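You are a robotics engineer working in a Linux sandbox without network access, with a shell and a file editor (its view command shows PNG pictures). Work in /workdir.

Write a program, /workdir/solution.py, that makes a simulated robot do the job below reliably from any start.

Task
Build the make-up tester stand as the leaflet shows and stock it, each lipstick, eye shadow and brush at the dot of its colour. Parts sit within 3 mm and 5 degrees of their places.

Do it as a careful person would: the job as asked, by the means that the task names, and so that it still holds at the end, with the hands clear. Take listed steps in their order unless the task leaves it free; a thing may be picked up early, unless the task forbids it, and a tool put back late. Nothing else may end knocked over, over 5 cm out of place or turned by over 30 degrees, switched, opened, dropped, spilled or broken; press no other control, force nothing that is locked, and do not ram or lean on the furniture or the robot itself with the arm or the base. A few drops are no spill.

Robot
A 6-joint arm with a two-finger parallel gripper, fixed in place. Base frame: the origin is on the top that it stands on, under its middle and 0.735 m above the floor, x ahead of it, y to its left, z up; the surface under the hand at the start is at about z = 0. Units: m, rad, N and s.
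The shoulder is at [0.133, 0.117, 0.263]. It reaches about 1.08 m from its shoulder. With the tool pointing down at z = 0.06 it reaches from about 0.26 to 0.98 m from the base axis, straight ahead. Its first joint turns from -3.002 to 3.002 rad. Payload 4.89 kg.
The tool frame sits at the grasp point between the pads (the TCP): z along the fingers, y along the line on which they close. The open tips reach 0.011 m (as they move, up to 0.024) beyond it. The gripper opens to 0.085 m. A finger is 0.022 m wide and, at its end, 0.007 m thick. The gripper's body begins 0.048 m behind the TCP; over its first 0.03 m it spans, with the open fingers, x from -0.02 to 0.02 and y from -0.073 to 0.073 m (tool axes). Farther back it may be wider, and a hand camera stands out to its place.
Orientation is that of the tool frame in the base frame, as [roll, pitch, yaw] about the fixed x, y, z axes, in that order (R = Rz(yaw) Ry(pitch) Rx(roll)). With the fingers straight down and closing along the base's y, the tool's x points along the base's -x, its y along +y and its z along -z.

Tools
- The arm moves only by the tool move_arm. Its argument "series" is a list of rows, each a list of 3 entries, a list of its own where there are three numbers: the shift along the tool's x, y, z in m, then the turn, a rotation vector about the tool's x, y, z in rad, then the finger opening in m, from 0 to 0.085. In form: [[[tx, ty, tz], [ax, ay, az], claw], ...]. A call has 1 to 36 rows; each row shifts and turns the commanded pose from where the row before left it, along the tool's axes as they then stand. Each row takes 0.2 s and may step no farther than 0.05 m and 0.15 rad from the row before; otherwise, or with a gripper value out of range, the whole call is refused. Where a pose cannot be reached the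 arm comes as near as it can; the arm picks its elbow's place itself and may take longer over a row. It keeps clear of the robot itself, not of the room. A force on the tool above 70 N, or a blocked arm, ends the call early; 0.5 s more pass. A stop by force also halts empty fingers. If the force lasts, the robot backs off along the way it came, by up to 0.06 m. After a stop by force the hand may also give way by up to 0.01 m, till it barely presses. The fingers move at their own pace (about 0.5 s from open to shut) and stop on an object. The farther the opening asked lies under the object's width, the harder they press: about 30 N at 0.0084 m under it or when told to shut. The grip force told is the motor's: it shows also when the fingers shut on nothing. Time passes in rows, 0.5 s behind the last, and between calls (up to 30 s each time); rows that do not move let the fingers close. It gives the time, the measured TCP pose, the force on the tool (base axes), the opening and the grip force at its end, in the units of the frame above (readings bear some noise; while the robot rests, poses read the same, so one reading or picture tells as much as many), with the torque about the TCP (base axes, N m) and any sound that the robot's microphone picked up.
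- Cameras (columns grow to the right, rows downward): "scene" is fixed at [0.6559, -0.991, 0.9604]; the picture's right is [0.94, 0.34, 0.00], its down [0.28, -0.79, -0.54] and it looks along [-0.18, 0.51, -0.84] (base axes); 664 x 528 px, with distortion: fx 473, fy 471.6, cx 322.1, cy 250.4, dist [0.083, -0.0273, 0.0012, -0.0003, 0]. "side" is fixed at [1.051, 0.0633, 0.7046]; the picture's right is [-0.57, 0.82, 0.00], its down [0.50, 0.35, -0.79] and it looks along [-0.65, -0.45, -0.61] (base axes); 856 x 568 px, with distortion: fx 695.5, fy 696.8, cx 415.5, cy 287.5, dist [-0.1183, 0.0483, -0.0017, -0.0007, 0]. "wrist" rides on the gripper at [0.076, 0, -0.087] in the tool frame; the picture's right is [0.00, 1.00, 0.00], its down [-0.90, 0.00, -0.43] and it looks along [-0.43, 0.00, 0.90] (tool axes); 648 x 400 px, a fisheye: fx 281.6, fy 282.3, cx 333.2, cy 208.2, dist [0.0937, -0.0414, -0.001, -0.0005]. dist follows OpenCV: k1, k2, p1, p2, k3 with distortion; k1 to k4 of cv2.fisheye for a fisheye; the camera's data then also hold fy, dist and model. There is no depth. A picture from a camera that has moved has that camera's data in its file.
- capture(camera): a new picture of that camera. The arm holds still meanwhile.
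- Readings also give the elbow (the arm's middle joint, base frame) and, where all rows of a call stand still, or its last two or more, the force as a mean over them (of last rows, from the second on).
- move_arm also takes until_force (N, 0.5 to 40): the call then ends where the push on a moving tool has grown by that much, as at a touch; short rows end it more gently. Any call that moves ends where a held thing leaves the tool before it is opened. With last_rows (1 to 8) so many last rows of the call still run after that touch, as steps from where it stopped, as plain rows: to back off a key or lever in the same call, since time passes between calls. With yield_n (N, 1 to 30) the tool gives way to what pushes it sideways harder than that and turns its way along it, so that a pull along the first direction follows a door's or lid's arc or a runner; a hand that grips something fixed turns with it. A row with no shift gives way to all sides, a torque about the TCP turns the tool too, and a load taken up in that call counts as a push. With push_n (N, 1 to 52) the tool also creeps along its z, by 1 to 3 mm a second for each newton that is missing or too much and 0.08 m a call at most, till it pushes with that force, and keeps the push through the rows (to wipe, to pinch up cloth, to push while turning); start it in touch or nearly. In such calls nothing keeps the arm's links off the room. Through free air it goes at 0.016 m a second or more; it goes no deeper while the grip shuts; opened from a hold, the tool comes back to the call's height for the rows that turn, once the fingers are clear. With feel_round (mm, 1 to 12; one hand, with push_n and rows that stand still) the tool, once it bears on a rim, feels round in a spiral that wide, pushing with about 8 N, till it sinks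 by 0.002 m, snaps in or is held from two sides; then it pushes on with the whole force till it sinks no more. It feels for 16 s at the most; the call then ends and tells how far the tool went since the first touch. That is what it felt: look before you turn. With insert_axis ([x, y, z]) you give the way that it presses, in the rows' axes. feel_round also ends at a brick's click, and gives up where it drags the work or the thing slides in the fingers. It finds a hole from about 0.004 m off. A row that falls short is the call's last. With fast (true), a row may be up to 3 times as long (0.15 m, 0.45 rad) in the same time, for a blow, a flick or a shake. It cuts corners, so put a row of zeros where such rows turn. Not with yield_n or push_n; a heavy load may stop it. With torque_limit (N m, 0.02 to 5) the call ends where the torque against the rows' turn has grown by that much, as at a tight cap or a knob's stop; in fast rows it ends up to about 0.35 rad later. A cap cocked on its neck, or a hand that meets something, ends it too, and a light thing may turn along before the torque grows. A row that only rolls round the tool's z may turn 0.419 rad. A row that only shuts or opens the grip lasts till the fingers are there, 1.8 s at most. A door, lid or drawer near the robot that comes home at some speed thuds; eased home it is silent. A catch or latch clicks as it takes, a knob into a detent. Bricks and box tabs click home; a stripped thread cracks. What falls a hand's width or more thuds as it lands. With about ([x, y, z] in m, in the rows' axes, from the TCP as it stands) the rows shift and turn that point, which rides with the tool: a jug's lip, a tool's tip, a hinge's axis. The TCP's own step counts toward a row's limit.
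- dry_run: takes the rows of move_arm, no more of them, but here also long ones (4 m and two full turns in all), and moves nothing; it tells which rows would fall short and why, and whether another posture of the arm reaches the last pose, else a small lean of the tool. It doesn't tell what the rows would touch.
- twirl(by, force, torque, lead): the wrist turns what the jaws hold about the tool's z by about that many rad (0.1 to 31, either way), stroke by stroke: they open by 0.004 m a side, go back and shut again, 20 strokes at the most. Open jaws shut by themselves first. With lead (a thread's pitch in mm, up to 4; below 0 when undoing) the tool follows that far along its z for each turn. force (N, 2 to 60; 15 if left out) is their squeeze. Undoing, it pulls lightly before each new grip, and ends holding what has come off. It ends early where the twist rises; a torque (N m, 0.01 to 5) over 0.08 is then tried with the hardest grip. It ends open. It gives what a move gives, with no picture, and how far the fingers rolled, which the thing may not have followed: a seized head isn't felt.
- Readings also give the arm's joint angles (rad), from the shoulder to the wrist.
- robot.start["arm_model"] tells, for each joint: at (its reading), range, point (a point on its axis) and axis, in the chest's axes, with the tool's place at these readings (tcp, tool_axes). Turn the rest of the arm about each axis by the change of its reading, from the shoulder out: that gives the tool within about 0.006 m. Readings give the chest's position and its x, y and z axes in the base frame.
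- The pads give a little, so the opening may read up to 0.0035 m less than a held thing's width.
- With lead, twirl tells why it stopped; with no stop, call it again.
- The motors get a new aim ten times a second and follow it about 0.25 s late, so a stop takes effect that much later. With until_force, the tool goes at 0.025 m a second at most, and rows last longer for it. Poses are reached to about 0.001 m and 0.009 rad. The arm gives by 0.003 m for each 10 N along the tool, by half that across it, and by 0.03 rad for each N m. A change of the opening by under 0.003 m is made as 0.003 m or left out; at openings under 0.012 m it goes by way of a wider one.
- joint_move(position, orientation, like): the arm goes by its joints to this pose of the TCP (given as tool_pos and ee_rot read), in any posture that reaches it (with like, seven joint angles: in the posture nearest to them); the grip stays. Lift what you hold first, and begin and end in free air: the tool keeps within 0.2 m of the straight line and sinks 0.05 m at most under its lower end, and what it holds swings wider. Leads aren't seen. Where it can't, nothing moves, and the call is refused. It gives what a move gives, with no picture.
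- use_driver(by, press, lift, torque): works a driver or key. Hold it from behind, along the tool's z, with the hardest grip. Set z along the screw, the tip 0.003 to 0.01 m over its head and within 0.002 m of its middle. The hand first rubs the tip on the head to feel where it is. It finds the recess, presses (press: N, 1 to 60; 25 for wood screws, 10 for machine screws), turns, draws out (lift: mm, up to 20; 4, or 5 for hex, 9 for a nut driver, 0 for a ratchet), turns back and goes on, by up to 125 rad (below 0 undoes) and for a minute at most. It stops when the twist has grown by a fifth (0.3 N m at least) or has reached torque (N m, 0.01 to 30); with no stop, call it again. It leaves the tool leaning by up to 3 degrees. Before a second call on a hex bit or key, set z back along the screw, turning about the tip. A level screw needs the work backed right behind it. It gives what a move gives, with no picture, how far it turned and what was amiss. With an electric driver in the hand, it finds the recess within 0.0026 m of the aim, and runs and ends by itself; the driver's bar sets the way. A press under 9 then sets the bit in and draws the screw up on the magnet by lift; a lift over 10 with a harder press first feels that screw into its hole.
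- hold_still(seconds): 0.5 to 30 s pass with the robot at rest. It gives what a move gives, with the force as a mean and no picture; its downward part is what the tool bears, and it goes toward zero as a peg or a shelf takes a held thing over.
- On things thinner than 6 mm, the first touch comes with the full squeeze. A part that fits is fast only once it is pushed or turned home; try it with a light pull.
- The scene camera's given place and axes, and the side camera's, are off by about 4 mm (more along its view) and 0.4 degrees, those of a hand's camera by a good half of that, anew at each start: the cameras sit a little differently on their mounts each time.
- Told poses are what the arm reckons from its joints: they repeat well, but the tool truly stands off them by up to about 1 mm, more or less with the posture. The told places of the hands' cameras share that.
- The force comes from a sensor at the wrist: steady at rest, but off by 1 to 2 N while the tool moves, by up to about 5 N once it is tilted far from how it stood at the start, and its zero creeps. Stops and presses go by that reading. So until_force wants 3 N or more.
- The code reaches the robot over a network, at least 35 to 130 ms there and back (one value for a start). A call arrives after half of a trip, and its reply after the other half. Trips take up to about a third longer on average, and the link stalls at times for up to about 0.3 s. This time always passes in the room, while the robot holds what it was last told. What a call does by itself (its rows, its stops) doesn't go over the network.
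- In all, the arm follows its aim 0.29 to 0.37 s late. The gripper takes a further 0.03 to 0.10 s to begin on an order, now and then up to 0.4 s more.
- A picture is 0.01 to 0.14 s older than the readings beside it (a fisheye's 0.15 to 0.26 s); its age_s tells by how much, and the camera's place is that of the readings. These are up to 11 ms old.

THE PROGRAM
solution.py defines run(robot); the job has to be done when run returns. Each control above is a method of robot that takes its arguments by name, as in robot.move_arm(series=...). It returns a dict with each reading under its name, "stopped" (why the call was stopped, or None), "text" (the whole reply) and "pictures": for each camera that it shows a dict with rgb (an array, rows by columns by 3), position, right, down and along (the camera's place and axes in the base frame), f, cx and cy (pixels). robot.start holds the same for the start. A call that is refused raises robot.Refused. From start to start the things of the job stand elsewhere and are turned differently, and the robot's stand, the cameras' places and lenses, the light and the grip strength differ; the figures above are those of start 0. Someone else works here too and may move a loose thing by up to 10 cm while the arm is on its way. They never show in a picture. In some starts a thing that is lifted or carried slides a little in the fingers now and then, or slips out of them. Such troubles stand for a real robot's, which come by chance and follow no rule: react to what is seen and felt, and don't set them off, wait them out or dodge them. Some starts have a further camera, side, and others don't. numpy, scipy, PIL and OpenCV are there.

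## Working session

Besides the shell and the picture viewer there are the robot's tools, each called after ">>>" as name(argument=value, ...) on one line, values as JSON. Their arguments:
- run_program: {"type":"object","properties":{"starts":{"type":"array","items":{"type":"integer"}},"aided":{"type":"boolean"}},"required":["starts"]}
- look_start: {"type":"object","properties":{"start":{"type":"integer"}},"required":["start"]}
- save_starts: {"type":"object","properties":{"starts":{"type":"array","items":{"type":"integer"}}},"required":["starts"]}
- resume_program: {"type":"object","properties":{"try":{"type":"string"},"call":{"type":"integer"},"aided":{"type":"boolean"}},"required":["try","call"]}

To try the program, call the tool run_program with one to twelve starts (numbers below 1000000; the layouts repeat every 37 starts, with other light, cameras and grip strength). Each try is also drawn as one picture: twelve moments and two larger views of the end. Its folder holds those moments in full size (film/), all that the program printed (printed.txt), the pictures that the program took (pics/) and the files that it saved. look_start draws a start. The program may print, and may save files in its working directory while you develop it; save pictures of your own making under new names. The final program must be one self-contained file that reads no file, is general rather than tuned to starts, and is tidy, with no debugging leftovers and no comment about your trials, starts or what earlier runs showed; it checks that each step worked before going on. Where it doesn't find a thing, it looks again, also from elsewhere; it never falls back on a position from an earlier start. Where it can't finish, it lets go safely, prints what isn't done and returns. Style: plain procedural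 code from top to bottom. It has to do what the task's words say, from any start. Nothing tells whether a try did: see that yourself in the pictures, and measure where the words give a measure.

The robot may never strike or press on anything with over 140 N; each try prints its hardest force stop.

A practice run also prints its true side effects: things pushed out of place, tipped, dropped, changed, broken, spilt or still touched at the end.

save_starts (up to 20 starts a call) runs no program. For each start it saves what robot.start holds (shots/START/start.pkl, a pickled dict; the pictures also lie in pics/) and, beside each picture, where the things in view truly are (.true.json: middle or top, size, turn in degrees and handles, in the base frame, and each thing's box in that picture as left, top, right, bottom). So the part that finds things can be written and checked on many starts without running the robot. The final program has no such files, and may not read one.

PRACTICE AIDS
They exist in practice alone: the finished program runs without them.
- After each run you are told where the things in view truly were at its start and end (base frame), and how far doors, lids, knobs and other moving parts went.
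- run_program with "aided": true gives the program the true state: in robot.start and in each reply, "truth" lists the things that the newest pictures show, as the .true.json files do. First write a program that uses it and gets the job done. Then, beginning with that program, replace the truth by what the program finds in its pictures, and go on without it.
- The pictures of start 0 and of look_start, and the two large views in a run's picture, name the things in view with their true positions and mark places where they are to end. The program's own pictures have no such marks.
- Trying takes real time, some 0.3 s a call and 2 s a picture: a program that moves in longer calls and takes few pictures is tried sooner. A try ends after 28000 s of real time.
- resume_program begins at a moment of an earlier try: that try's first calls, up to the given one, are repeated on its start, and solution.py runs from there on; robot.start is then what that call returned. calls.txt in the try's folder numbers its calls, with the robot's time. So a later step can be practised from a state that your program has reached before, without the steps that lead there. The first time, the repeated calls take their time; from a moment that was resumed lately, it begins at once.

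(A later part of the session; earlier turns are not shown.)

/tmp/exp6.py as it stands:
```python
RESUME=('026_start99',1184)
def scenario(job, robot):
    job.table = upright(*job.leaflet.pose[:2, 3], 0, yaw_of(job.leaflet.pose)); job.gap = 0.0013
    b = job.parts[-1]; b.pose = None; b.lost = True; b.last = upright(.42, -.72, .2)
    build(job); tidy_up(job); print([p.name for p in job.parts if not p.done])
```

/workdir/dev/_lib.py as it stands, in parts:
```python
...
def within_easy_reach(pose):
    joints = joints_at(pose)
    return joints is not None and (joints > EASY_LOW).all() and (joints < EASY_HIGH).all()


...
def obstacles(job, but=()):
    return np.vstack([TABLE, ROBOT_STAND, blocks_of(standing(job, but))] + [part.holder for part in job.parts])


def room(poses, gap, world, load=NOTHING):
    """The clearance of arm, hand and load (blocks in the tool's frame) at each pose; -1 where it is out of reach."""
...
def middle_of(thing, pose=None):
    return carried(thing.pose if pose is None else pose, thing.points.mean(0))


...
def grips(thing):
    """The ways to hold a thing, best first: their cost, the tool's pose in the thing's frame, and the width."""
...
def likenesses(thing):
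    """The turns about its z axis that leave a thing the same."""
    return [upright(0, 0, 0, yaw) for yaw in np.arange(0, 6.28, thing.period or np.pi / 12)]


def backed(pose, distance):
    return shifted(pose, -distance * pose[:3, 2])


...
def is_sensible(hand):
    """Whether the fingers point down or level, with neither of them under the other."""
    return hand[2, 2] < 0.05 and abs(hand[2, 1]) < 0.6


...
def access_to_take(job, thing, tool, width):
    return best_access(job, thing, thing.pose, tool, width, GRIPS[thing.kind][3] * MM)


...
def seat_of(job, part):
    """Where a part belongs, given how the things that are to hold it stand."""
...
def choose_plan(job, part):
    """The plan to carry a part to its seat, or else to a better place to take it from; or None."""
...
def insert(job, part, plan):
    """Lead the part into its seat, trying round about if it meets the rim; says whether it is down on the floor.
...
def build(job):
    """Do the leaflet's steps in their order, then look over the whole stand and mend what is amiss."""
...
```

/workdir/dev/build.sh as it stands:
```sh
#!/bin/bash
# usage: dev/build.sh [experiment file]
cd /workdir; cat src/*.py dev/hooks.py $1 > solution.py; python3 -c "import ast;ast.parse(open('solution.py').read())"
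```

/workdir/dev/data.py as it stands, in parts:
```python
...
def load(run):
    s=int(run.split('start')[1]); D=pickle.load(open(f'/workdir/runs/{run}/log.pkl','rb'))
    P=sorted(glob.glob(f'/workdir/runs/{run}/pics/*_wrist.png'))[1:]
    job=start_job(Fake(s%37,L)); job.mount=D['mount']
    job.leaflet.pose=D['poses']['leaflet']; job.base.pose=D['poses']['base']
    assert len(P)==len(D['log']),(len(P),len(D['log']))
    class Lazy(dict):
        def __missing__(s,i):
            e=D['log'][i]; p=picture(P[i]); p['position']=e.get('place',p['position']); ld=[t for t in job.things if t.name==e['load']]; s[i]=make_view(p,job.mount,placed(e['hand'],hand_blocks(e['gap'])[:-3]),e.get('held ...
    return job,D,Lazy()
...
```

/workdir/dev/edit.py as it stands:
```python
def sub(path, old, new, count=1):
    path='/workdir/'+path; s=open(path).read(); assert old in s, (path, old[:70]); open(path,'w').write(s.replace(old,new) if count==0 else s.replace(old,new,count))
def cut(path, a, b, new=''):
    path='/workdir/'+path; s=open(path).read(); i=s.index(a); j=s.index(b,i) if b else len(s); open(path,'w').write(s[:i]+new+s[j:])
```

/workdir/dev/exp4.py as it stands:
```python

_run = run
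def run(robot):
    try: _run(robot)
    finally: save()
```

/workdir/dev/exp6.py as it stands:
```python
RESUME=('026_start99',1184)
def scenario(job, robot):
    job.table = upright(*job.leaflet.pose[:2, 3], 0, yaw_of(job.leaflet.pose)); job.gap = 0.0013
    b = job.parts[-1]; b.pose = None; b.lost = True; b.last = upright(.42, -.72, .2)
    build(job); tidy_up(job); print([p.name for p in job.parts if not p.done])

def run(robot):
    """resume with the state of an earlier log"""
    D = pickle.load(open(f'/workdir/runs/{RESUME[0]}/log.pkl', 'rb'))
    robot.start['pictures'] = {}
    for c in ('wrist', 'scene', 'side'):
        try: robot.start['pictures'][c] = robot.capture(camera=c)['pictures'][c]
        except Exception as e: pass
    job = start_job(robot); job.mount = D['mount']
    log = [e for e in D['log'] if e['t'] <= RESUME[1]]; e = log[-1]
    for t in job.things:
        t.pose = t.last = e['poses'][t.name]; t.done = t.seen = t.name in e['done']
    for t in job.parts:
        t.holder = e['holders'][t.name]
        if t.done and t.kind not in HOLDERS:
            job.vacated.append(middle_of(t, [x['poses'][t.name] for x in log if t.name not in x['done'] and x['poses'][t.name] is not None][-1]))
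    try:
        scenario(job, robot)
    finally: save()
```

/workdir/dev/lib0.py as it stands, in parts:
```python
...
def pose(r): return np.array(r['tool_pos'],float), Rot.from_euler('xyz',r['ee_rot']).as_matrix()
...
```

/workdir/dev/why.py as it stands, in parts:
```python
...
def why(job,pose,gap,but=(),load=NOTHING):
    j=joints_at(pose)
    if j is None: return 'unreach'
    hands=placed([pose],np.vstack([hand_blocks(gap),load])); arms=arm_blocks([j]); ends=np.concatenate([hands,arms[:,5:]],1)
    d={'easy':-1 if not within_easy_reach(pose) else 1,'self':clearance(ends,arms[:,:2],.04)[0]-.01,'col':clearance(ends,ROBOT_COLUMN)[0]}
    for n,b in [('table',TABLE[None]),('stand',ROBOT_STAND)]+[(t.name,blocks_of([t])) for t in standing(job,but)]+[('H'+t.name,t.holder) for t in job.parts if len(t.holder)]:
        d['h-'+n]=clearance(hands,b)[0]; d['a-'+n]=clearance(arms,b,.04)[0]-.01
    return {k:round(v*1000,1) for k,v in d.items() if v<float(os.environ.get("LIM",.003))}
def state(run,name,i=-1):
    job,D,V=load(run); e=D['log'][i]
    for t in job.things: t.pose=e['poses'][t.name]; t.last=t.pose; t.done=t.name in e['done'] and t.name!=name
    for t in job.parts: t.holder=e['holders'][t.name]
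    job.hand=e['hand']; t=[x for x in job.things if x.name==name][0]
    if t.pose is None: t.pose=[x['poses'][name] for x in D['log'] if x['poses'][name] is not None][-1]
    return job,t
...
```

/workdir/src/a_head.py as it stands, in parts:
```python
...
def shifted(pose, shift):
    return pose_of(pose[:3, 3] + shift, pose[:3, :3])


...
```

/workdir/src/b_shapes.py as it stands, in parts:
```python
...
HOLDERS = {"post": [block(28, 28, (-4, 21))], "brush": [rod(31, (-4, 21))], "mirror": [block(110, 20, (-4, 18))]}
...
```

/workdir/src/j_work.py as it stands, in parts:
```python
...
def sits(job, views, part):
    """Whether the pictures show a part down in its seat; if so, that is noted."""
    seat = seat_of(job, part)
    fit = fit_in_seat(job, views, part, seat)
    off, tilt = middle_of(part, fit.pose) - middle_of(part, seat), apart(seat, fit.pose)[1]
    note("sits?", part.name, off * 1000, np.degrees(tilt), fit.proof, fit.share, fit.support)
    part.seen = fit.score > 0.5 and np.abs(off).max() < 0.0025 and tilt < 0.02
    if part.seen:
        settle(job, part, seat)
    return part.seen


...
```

```bash
cd /workdir/dev; sed -i "s/assert len(P)==len(D\['log'\]),/assert not P or len(P)==len(D['log']),/" data.py; ls ../shots/25 ../shots/25/pics; python3 /tmp/q5.py; cat > /tmp/q7.py <<'E'
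import sys; sys.path.insert(0,'/workdir/dev')
from why import *
job,t=state('026_start99','bronzer brush',144); t.lost=True; t.pose=pickle.load(open('/tmp/bp.pkl','rb'))
for p in job.parts:
    if p.kind=='brush' and len(p.holder): p.holder=p.holder.copy(); p.holder[:,[12,13,15]]=.0155
e=[p for p in job.parts if p.name=='eye brush'][0]; e.done=True; e.pose=seat_of(job,e)
job.vacated=[middle_of(p,[e['poses'][p.name] for e in load('026_start99')[1]['log'] if e['poses'][p.name] is not None][0]) for p in job.parts if p.kind not in HOLDERS]
print([(round(np.degrees(np.arctan2(tool[0,2],-tool[2,2]))),round(tool[2,3]*1000)) for c,tool,w in grips(t) if access_to_take(job,t,tool,w)])
t0=time.time(); p=choose_plan(job,t); print(p and (p.cost,p.direct),time.time()-t0)
rows=[]
for cost,tool,w in grips(t):
    hs=[t.pose@l@tool for l in likenesses(t)]; hs=[h for h in hs if is_sensible(h) and within_easy_reach(h)]
    if hs:
        f=room(hs,w+.006,obstacles(job,[t])); i=f.argmax(); rows.append((f[i],round(np.degrees(np.arctan2(tool[0,2],-tool[2,2]))),round(tool[2,3]*1000),hs[i],tool))
for r in sorted(rows,key=lambda r:-r[0])[:8]:
    print(round(r[0]*1000,1),r[1:3],np.round(r[3][2,:3],2),[why(job,h,.0163,[t]) for h in (r[3],backed(r[3],.05),shifted(r[3],Z*.028))])
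E
python3 /tmp/q7.py | sed 's/np.float64//g'
```

```text
../shots/25:
pics
start.pkl

../shots/25/pics:
000_scene.json
000_scene.png
000_scene.true.json
000_side.json
000_side.png
000_side.true.json
000_wrist.json
000_wrist.png
000_wrist.true.json
[ 0.244 -0.427  0.007]
0.6 (-68, 44) [-0.19  0.   -0.98] {'a-leaflet': np.float64(0.7), 'h-Hbronzer brush': np.float64(0.6)}
0.6 (68, 44) [ 0.19 -0.   -0.98] {'a-leaflet': np.float64(0.7), 'h-Hbronzer brush': np.float64(0.6)}
0.6 (60, 47) [ 0.32 -0.   -0.95] {'a-leaflet': np.float64(2.2), 'h-Hbronzer brush': np.float64(0.6)}
0.6 (-60, 47) [-0.32  0.   -0.95] {'a-leaflet': np.float64(2.2), 'h-Hbronzer brush': np.float64(0.6)}
0.6 (-68, 54) [-0.19  0.   -0.98] {'a-leaflet': np.float64(2.4), 'h-Hmirror': np.float64(2.3), 'h-Hbronzer brush': np.float64(0.6)}
0.6 (68, 54) [ 0.19 -0.   -0.98] {'a-leaflet': np.float64(2.4), 'h-Hmirror': np.float64(2.3), 'h-Hbronzer brush': np.float64(0.6)}
0.6 (60, 57) [ 0.32 -0.   -0.95] {'a-leaflet': np.float64(2.9), 'h-Hmirror': np.float64(1.3), 'h-Hbronzer brush': np.float64(0.6)}
0.6 (-60, 57) [-0.32  0.   -0.95] {'a-leaflet': np.float64(2.9), 'h-Hmirror': np.float64(1.3), 'h-Hbronzer brush': np.float64(0.6)}
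0.4 (75, 73) [ 0.05 -0.25 -0.97] {'h-Hmirror': np.float64(2.8), 'h-Hbronzer brush': np.float64(0.4)}
0.4 (-75, 73) [-0.05  0.25 -0.97] {'h-Hmirror': np.float64(2.8), 'h-Hbronzer brush': np.float64(0.4)}
[(53, 50), (-53, 50), (60, 57), (-60, 57), (60, 47), (-60, 47), (75, 73), (-75, 73), (68, 54), (-68, 54), (82, 69), (-82, 69)]
((4.1127764903305275), True) 1.105081558227539
2.1 (60, 47) [ 0.32 -0.   -0.95] [{'a-leaflet': (2.2), 'h-Hbronzer brush': (2.1)}, {}, {}]
2.1 (-60, 47) [-0.32  0.   -0.95] [{'a-leaflet': (2.2), 'h-Hbronzer brush': (2.1)}, {}, {}]
2.1 (-68, 54) [-0.19  0.   -0.98] [{'a-leaflet': (2.4), 'h-Hmirror': (2.3), 'h-Hbronzer brush': (2.1)}, {}, {}]
2.1 (68, 54) [ 0.19 -0.   -0.98] [{'a-leaflet': (2.4), 'h-Hmirror': (2.3), 'h-Hbronzer brush': (2.1)}, {}, {}]
1.8 (75, 73) [ 0.05 -0.25 -0.97] [{'h-Hmirror': (2.8), 'h-Hbronzer brush': (1.8)}, {}, {}]
1.8 (-75, 73) [-0.05  0.25 -0.97] [{'h-Hmirror': (2.8), 'h-Hbronzer brush': (1.8)}, {}, {}]
1.6 (53, 50) [ 0.42  0.25 -0.87] [{'h-Hbronzer brush': (1.6)}, {}, {}]
1.6 (-53, 50) [-0.42 -0.25 -0.87] [{'h-Hbronzer brush': (1.6)}, {'easy': -1000}, {}]
```

```bash
cd /workdir; python3 - <<'E'
s=open('/workdir/dev/exp6.py').read()
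s=s.replace("    build(job); tidy_up","    for p in job.parts:\n        if p.kind=='brush': p.holder=p.holder.copy(); p.holder[:,[12,13,15]]=.0155\n    build(job); tidy_up")
open('/workdir/dev/exp6.py','w').write(s)
E
dev/build.sh dev/exp6.py
```

```text
(no output)
```

>>> resume_program(try="026_start99", call=493)

```text
start 99: the program ran to its end; ended at 1317 s after 57 calls; force stops 0; side effects: none; picture: runs/028_start99/film.png
truly, at the start (base frame, m): tester stand base middle [0.421, -0.501, 0.012], turned 26.0 degrees; lipstick riser middle [0.455, -0.864, 0.018], turned 84.0 degrees; beige lipstick middle [0.35, -0.167, 0.04], turned 169.0 degrees; pink lipstick middle [0.268, -0.192, 0.04], turned 25.0 degrees; orange lipstick middle [0.332, -0.133, 0.04], turned 4.0 degrees; red lipstick middle [0.249, -0.246, 0.04], turned -143.0 degrees; purple lipstick middle [0.337, -0.206, 0.04], turned 36.0 degrees; brown lipstick middle [0.242, -0.098, 0.04], turned 69.0 degrees; blue eye shadow middle [0.45, -0.135, 0.013], turned 91.0 degrees; teal eye shadow middle [0.394, -0.256, 0.013], turned 91.0 degrees; green eye shadow middle [0.391, -0.084, 0.013], turned 41.0 degrees; yellow eye shadow middle [0.452, -0.215, 0.013], turned 91.0 degrees; grey eye shadow middle [0.393, -0.176, 0.013], turned 91.0 degrees; bronzer brush middle [0.339, -0.796, 0.071], turned 84.0 degrees; blush brush middle [0.344, -0.746, 0.067], turned 84.0 degrees; eye brush middle [0.333, -0.845, 0.062], turned 84.0 degrees
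truly, at the end (base frame, m): tester stand base middle [0.421, -0.501, 0.012], turned 26.0 degrees; lipstick riser middle [0.398, -0.503, 0.031], turned 26.0 degrees; beige lipstick middle [0.325, -0.54, 0.066], turned -165.0 degrees; pink lipstick middle [0.354, -0.525, 0.066], turned 73.0 degrees; orange lipstick middle [0.384, -0.511, 0.066], turned -1.0 degrees; red lipstick middle [0.414, -0.496, 0.066], turned -102.0 degrees; purple lipstick middle [0.443, -0.482, 0.066], turned 92.0 degrees; brown lipstick middle [0.473, -0.468, 0.066], turned 121.0 degrees; blue eye shadow middle [0.354, -0.596, 0.026], turned 13.0 degrees; teal eye shadow middle [0.4, -0.574, 0.026], turned 86.0 degrees; green eye shadow middle [0.445, -0.551, 0.026], turned 20.0 degrees; yellow eye shadow middle [0.492, -0.53, 0.026], turned 86.0 degrees; grey eye shadow middle [0.538, -0.507, 0.026], turned 99.0 degrees; bronzer brush middle [0.493, -0.397, 0.072], turned 162.0 degrees; blush brush middle [0.509, -0.429, 0.068], turned 79.0 degrees; eye brush middle [0.524, -0.463, 0.063], turned -163.0 degrees
[]
```

```bash
cd /workdir; cp -r src /tmp/src_028; cd dev; (OMP_NUM_THREADS=1 timeout 3000 python3 ps.py > /tmp/ps0.txt 2>&1 &); cd ..; awk '$1>100 && $1<290' runs/021_start87/notes.txt | grep -v -E " (sight|neighbour) |confirm [a-z]* (lip|eye|br|post)" | cut -c1-190 | head -90
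```

```text
 104.2 confirm riser [0.3074, 0.0023, -0.0016] 0.8851 0.9442 0.7221
 108.5 confirm riser [-0.0673, -0.1124, -0.0007] 0.8525 0.6484 0.6484
 108.5 confirm riser [0.0967, 0.1552, -0.2152] 0.8715 0.7843 0.6817
 108.5 plan riser 0.0357 0.0 [0.0, 0.0, 31.7098] 0.044 at [153.781, -459.3002, 3.9697] [0.0012, -0.0003]
 115.4 grip None [0.6626, 0.2065, -0.3197] 0.0299 22.7 [0.1, -0.5, 0.8]
 117.1 lifted 0.0299 -1.6
 123.6 STOPPED stopped in row 30: the held thing left the tool; the commanded pose is now the measured one
 123.6 DROP riser [0.4291, -0.3831, 0.0562]
 130.7 sits? riser [1.8872, -0.0246, 2.4665] 0.7696 0.2909 0.6527 0.5774
 130.7 ===== beige lipstick
 140.6 plan beige lipstick 0.0393 0.0 [0.0, 0.0, 43.3934] 0.032 at [763.0348, -323.1386, 3.5925] [0.0002, -0.0006]
 148.6 grip None [0.7449, -0.1355, -0.014] 0.018 17.7 [-0.5, -0.1, 0.9]
 150.4 lifted 0.018 -1.2
 159.4 hold [0.86, -0.14, 0.02, 0.03, 0.06, 0.0, 0.63, 0.46] [0.27, -0.15, 0.01, 0.02, 0.73, 0.0, 0.69, 0.5]
 159.4 host base [0.186, -0.076, -0.0175] [-0.0, -0.0001, -0.0002] 1.0 0.5156
 159.4 host riser [0.5461, -0.0524, 0.0039] [-0.0, 0.0, -0.573] 0.4397 0.2627
 164.4 touch 4 True [-0.3335, 0.8229, 9.612] [0.5, -1.1, 0.4] [0.08, 0.02, 0.03]
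 165.6 touch 12 True [-0.0484, 0.3488, 9.6108] [0.3, -1.0, 1.1] [0.13, 0.02, 0.03]
 170.5 touch 4 True [-0.71, -0.0115, 15.397] [0.1, 0.1, 0.5] [0.11, 0.0, 0.03]
 172.4 slide 1.397
 172.4 hold [0.81, 0.15, 0.02, 0.01, 0.03, 0.0, 0.59, 0.43] [0.52, 0.11, 0.01, -0.0, 0.37, 0.0, 0.65, 0.47]
 172.4 host base [-0.0626, 0.0843, -0.023] [-0.0, -0.0001, -0.0007] 1.0 0.4974
 172.4 host riser [-0.1458, 0.5386, 0.0078] [-0.0, 0.0, 0.618] 0.3707 0.2043
 176.6 touch 4 True [0.4298, 0.367, 9.3236] [1.5, -1.3, 0.0] [0.04, 0.12, 0.03]
 177.8 touch 12 True [-0.0192, 0.3231, 9.0234] [0.5, -0.2, 1.6] [0.03, 0.05, 0.02]
 182.7 touch 4 True [-0.6343, 0.3059, 15.5095] [-0.2, -0.2, 0.4] [0.06, -0.02, 0.02]
 184.6 slide 1.5095
 184.6 hold [0.82, 0.08, 0.02, 0.03, 0.03, 0.0, 0.68, 0.5] [0.65, 0.16, 0.01, -0.03, 0.29, 0.0, 0.62, 0.45]
 184.6 host base [0.0386, -0.0581, 0.0147] [-0.0001, -0.0, -0.0072] 1.0 0.4974
 184.6 host riser [-0.2899, -0.6102, 0.0068] [-0.0, 0.0, -0.0458] 0.3519 0.1906
 188.8 touch 4 True [-0.2169, 0.4549, 9.1993] [-0.1, -0.5, -0.2] [0.07, -0.06, 0.02]
 189.9 touch 12 True [-0.161, 0.4139, 8.6977] [0.3, -0.5, 0.6] [0.12, 0.05, 0.01]
 194.8 touch 4 True [-0.372, 0.3877, 15.1993] [0.2, -0.5, 1.2] [0.06, 0.03, 0.03]
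 196.7 slide 1.1993
 196.7 hold [1.07, -0.04, 0.02, 0.02, 0.02, -0.0, 0.6, 0.44] [0.56, -0.03, 0.01, 0.0, 0.59, -0.0, 0.59, 0.43]
 196.7 host base [-0.1875, -0.118, -0.0163] [-0.0001, -0.0001, -0.0048] 1.0 0.4974
 196.7 host riser [0.0524, 0.4965, 0.0048] [-0.0, 0.0, 0.0525] 0.3411 0.1859
 200.9 touch 4 True [-0.9204, 0.5163, 9.31] [-0.4, 0.0, 0.7] [0.07, -0.1, 0.03]
 202.1 touch 12 True [0.149, 0.0494, 8.8101] [0.1, -1.3, 0.5] [0.18, 0.04, 0.03]
 207.0 touch 4 True [-0.6112, 0.3398, 14.5098] [-0.8, 0.2, 1.1] [0.03, -0.1, 0.02]
 208.9 slide 0.5098
 208.9 hold [0.03, -0.0, -0.0, 0.0, -0.01, -0.0, 0.42, 0.31] [0.6, -0.03, 0.01, 0.04, 0.81, 0.0, 0.54, 0.4]
 208.9 host base [0.2358, 0.2156, -0.0385] [0.0, -0.0001, -0.0301] 1.0 0.4974
 208.9 host riser [-0.5081, 0.0604, 0.0068] [-0.0, 0.0, 0.1301] 0.353 0.1934
 213.1 touch 4 True [0.7557, 1.1186, 8.4922] [0.3, -0.5, -0.8] [0.01, -0.02, 0.03]
 214.3 touch 12 True [0.1213, -0.1235, 7.9927] [-0.3, -0.5, 1.1] [-0.04, -0.07, 0.02]
 219.2 touch 4 True [0.0456, -0.3862, 14.2921] [0.1, -0.7, 0.4] [0.12, 0.05, 0.03]
 221.1 slide 0.2921
 221.1 hold [-0.26, -0.1, -0.0, -0.01, -0.01, 0.0, 0.47, 0.35] [0.7, -0.03, 0.01, 0.01, 0.69, -0.0, 0.53, 0.39]
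 221.1 host base [-0.2538, 0.3177, -0.0181] [-0.0, -0.0001, 0.0576] 1.0 0.4922
 221.1 host riser [0.0283, 0.4492, 0.0051] [-0.0, 0.0, 0.1051] 0.3371 0.1858
 225.1 touch 4 True [0.2281, 0.3314, 11.6971] [0.2, -0.5, 0.2] [0.07, 0.01, 0.02]
 226.2 touch 12 True [-0.41, 0.1513, 7.9964] [0.8, 0.2, 1.5] [0.01, 0.1, 0.02]
 230.9 touch 4 True [-0.467, 0.2962, 18.3928] [0.0, -0.5, 1.4] [0.08, 0.01, 0.02]
 232.8 slide 4.3928
 232.8 hold [0.28, -0.28, 0.0, -0.07, -0.0, -0.0, 0.38, 0.29] [3.51, -0.18, 0.07, 0.01, -1.93, 0.01, 0.44, 0.34]
 232.8 host base [0.0579, -0.3221, -0.0273] [0.0, -0.0001, -0.0206] 0.9948 0.4948
 232.8 host riser [0.3492, -0.4713, 0.0039] [-0.0, 0.0, -0.1696] 0.4251 0.2343
 236.8 touch 4 True [0.0266, 0.7419, 12.8928] [0.6, -0.1, 1.4] [0.04, 0.07, 0.02]
 238.0 touch 12 True [-0.002, 0.0556, 12.6927] [0.4, -0.6, 0.9] [0.1, 0.06, 0.02]
 243.1 touch 4 True [0.3044, 0.0957, 13.2982] [-0.1, -0.3, -0.2] [0.07, -0.02, 0.03]
 244.9 slide -0.7018
 244.9 hold [-0.09, -0.24, -0.01, -0.06, -0.01, -0.0, 0.39, 0.3] [3.84, -0.22, 0.08, -0.01, -2.03, -0.01, 0.38, 0.29]
 244.9 host base [-0.123, 0.086, -0.019] [-0.0, -0.0001, -0.0068] 1.0 0.4922
 244.9 host riser [0.059, 0.1405, 0.005] [-0.0, 0.0, 0.0396] 0.4203 0.2303
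 249.0 touch 4 True [-0.4067, 0.3167, 12.5937] [0.3, -0.3, 0.3] [0.09, 0.03, 0.03]
 250.2 touch 12 True [0.0095, 0.0793, 12.3943] [0.6, -0.4, 1.2] [0.07, 0.07, 0.03]
 255.3 touch 4 True [-0.7419, -0.2837, 12.9926] [1.1, -0.7, 0.7] [0.11, 0.16, 0.03]
 257.1 slide -1.0074
 257.1 hold [0.13, -0.4, -0.0, -0.07, -0.0, -0.0, 0.35, 0.27] [4.25, -0.26, 0.14, 0.0, -3.46, -0.02, 0.38, 0.29]
 257.1 host base [-0.052, -0.292, -0.0022] [-0.0001, -0.0, -0.0034] 0.9895 0.4896
 257.1 host riser [0.048, -0.2834, 0.0052] [-0.0, 0.0, 0.0079] 0.4202 0.2277
 261.4 touch 4 True [-0.0448, 0.1531, 9.6991] [-0.1, -0.8, 0.1] [0.13, -0.01, 0.02]
 262.7 touch 12 True [1.1022, 0.5038, 5.7063] [0.0, -0.3, -0.6] [0.05, 0.02, 0.02]
 267.6 touch 4 False [-0.1378, 0.2236, 12.5949] [0.0, -0.9, -0.3] [0.15, 0.0, 0.04]
 269.5 slide -1.4051
 269.5 hold [-0.64, -0.22, -0.0, 0.03, -0.01, -0.0, 0.33, 0.26] [5.43, 1.03, 0.14, 0.04, -3.4, -0.01, 0.36, 0.28]
 269.5 host base [0.2705, 0.208, -0.0299] [-0.0, -0.0001, 0.0149] 1.0 0.4922
 269.5 host riser [-0.0645, 1.0372, 0.002] [-0.0, 0.0, -0.139] 0.44 0.2384
 273.6 touch 4 True [0.0935, 0.6453, 10.688] [0.6, -0.1, 0.5] [0.04, 0.08, 0.03]
 274.8 touch 12 True [0.22, 0.1223, 9.8868] [0.3, -0.3, -0.4] [0.06, 0.06, 0.04]
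 279.9 touch 4 False [0.0153, 0.2694, 12.8939] [0.3, -0.6, 0.3] [0.09, 0.06, 0.04]
 281.8 slide -1.1061
 281.8 hold [-0.54, -0.24, -0.0, 0.01, 0.0, -0.0, 0.28, 0.22] [6.43, -0.7, 0.19, 0.01, -4.23, -0.02, 0.41, 0.34]
 281.8 host base [-0.0694, -0.1669, -0.0065] [-0.0001, -0.0, 0.0164] 1.0 0.4948
 281.8 host riser [-0.1657, 0.0401, 0.0028] [0.0, 0.0, 0.08] 0.4329 0.2413
 286.0 touch 4 True [0.6711, 0.4823, 10.6049] [0.4, -0.3, 0.7] [0.03, 0.03, 0.03]
 287.1 touch 12 True [-0.1549, -0.1609, 9.9045] [-0.4, -0.7, -0.7] [0.12, -0.07, 0.04]
```

```bash
cd /workdir; python3 - <<'E'
import glob,re,numpy as np,collections
R=collections.defaultdict(list)
for f in glob.glob('runs/02[016]*/notes.txt'):
    for l in open(f):
        m=re.match(r'\s*\S+ sits\? (.*) (\[.*\]) (\S+) (\S+) (\S+) (\S+)',l)
        if m: o=np.array(eval(m[2])); R[m[1].split()[-1]].append([np.abs(o[:2]).max(),o[2],float(m[3]),float(m[4]),float(m[5]),float(m[5])+.25*float(m[4])])
np.set_printoptions(precision=2,suppress=True,linewidth=150)
for k,v in R.items():
    v=np.array(v); print(k,len(v),'xy z tilt proof share score'); print(np.percentile(v,[0,3,10,50,90,97,100],axis=0))
E
```

```text
riser 33 xy z tilt proof share score
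[[ 0.07 -0.79  0.05  0.17  0.65  0.73]
 [ 0.08 -0.67  0.07  0.25  0.75  0.81]
 [ 0.22 -0.58  0.08  0.32  0.77  0.87]
 [ 0.37 -0.21  0.22  0.69  0.83  1.01]
 [ 0.67  0.1   0.53  0.89  0.93  1.1 ]
 [ 0.82  2.47  0.8   0.94  0.94  1.16]
 [ 1.89  2.47  1.65  0.96  0.94  1.17]]
lipstick 394 xy z tilt proof share score
[[ 0.03 -1.74  0.01  0.17  0.24  0.35]
 [ 0.08 -0.97  0.05  0.33  0.47  0.61]
 [ 0.16 -0.43  0.07  0.38  0.52  0.66]
 [ 0.41  0.36  0.19  0.63  0.63  0.78]
 [ 0.8   1.06  0.33  0.85  0.7   0.88]
 [ 1.18  1.51  0.41  0.89  0.74  0.91]
 [ 2.05  2.19  0.61  0.97  0.8   0.96]]
shadow 325 xy z tilt proof share score
[[ 0.01 -1.16  0.01  0.19  0.63  0.82]
 [ 0.08 -0.79  0.02  0.27  0.7   0.87]
 [ 0.18 -0.52  0.04  0.4   0.75  0.91]
 [ 0.41 -0.11  0.11  0.76  0.87  1.03]
 [ 0.6   0.57  0.25  0.92  0.95  1.14]
 [ 0.71  1.08  0.31  0.95  0.97  1.17]
 [ 0.87  1.32  0.53  0.98  0.99  1.21]]
post 66 xy z tilt proof share score
[[ 0.02 -1.51  0.06  0.1   0.61  0.7 ]
 [ 0.03 -1.4   0.07  0.16  0.63  0.76]
 [ 0.12 -0.98  0.09  0.25  0.7   0.8 ]
 [ 0.3  -0.51  0.18  0.43  0.81  0.91]
 [ 0.47  0.02  0.3   0.58  0.88  1.01]
 [ 0.65  0.4   0.36  0.64  0.92  1.03]
 [ 0.77  0.59  0.4   0.73  0.95  1.07]]
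mirror 32 xy z tilt proof share score
[[ 0.02 -1.56  0.03  0.3   0.53  0.61]
 [ 0.02 -1.14  0.05  0.3   0.58  0.65]
 [ 0.07 -1.02  0.15  0.3   0.61  0.69]
 [ 0.18 -0.33  0.23  0.3   0.72  0.8 ]
 [ 0.33  0.61  0.39  0.3   0.81  0.89]
 [ 0.42  0.98  0.46  0.3   0.86  0.93]
 [ 0.44  1.28  0.5   0.3   0.88  0.95]]
header 64 xy z tilt proof share score
[[ 0.01 -0.86  0.06  0.45  0.43  0.54]
 [ 0.14 -0.66  0.12  0.57  0.47  0.62]
 [ 0.21 -0.36  0.17  0.65  0.6   0.78]
 [ 0.46  0.23  0.29  0.82  0.73  0.94]
 [ 0.85  0.68  0.49  0.9   0.87  1.08]
 [ 1.08  1.09  0.65  0.93  0.9   1.11]
 [ 1.51  2.21  0.71  0.94  0.95  1.17]]
brush 220 xy z tilt proof share score
[[ 0.06 -1.77  0.    0.14  0.08  0.22]
 [ 0.1  -0.75  0.03  0.31  0.17  0.34]
 [ 0.15 -0.5   0.06  0.42  0.24  0.43]
 [ 0.38  0.11  0.13  0.74  0.82  0.98]
 [ 0.74  0.57  0.27  0.93  0.9   1.1 ]
 [ 0.98  0.83  0.35  0.95  0.93  1.14]
 [ 2.35  1.39  0.86  0.99  0.98  1.21]]
```

```bash
cd /workdir; cat > /tmp/e.py <<'E'
import sys; sys.path.insert(0,'/workdir/dev')
from edit import *
sub('src/j_work.py','''np.abs(off).max() < 0.0025 and tilt < 0.02''','''np.abs(off).max() < (0.0013 if part is job.riser else 0.0025) and tilt < 0.02''')
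E
python3 /tmp/e.py; sleep 500; cat /tmp/ps0.txt; pgrep -f ps.py | wc -l
```

```text
1 22s pink lipstick:3.5
6 26s mirror:4.4
16 73s blush brush:2.3 bronzer brush:2.3
26 44s blush brush:2.4
0
```

```bash
cd /workdir/dev; JIT=0.025 SEED=2 OMP_NUM_THREADS=1 timeout 570 python3 ps.py > /tmp/ps2.txt 2>&1; cat /tmp/ps2.txt
```

```text
1 31s pink lipstick:3.3
5 24s left post:NOWAY-take
13 31s bronzer brush:2.6
16 65s blush brush:2.4 bronzer brush:2.4
26 47s blush brush:2.4
31 30s bronzer brush:2.0
```

```bash
cd /workdir/dev; JIT=0.025 SEED=3 OMP_NUM_THREADS=1 timeout 570 python3 ps.py > /tmp/ps3.txt 2>&1; cat /tmp/ps3.txt; cd ..; dev/build.sh dev/exp4.py
```

```text
1 27s pink lipstick:3.2
13 32s bronzer brush:2.3
15 23s mirror:NOWAY-take
16 58s blush brush:2.3 bronzer brush:2.3
26 34s blush brush:2.2
5 no leaflet way
```

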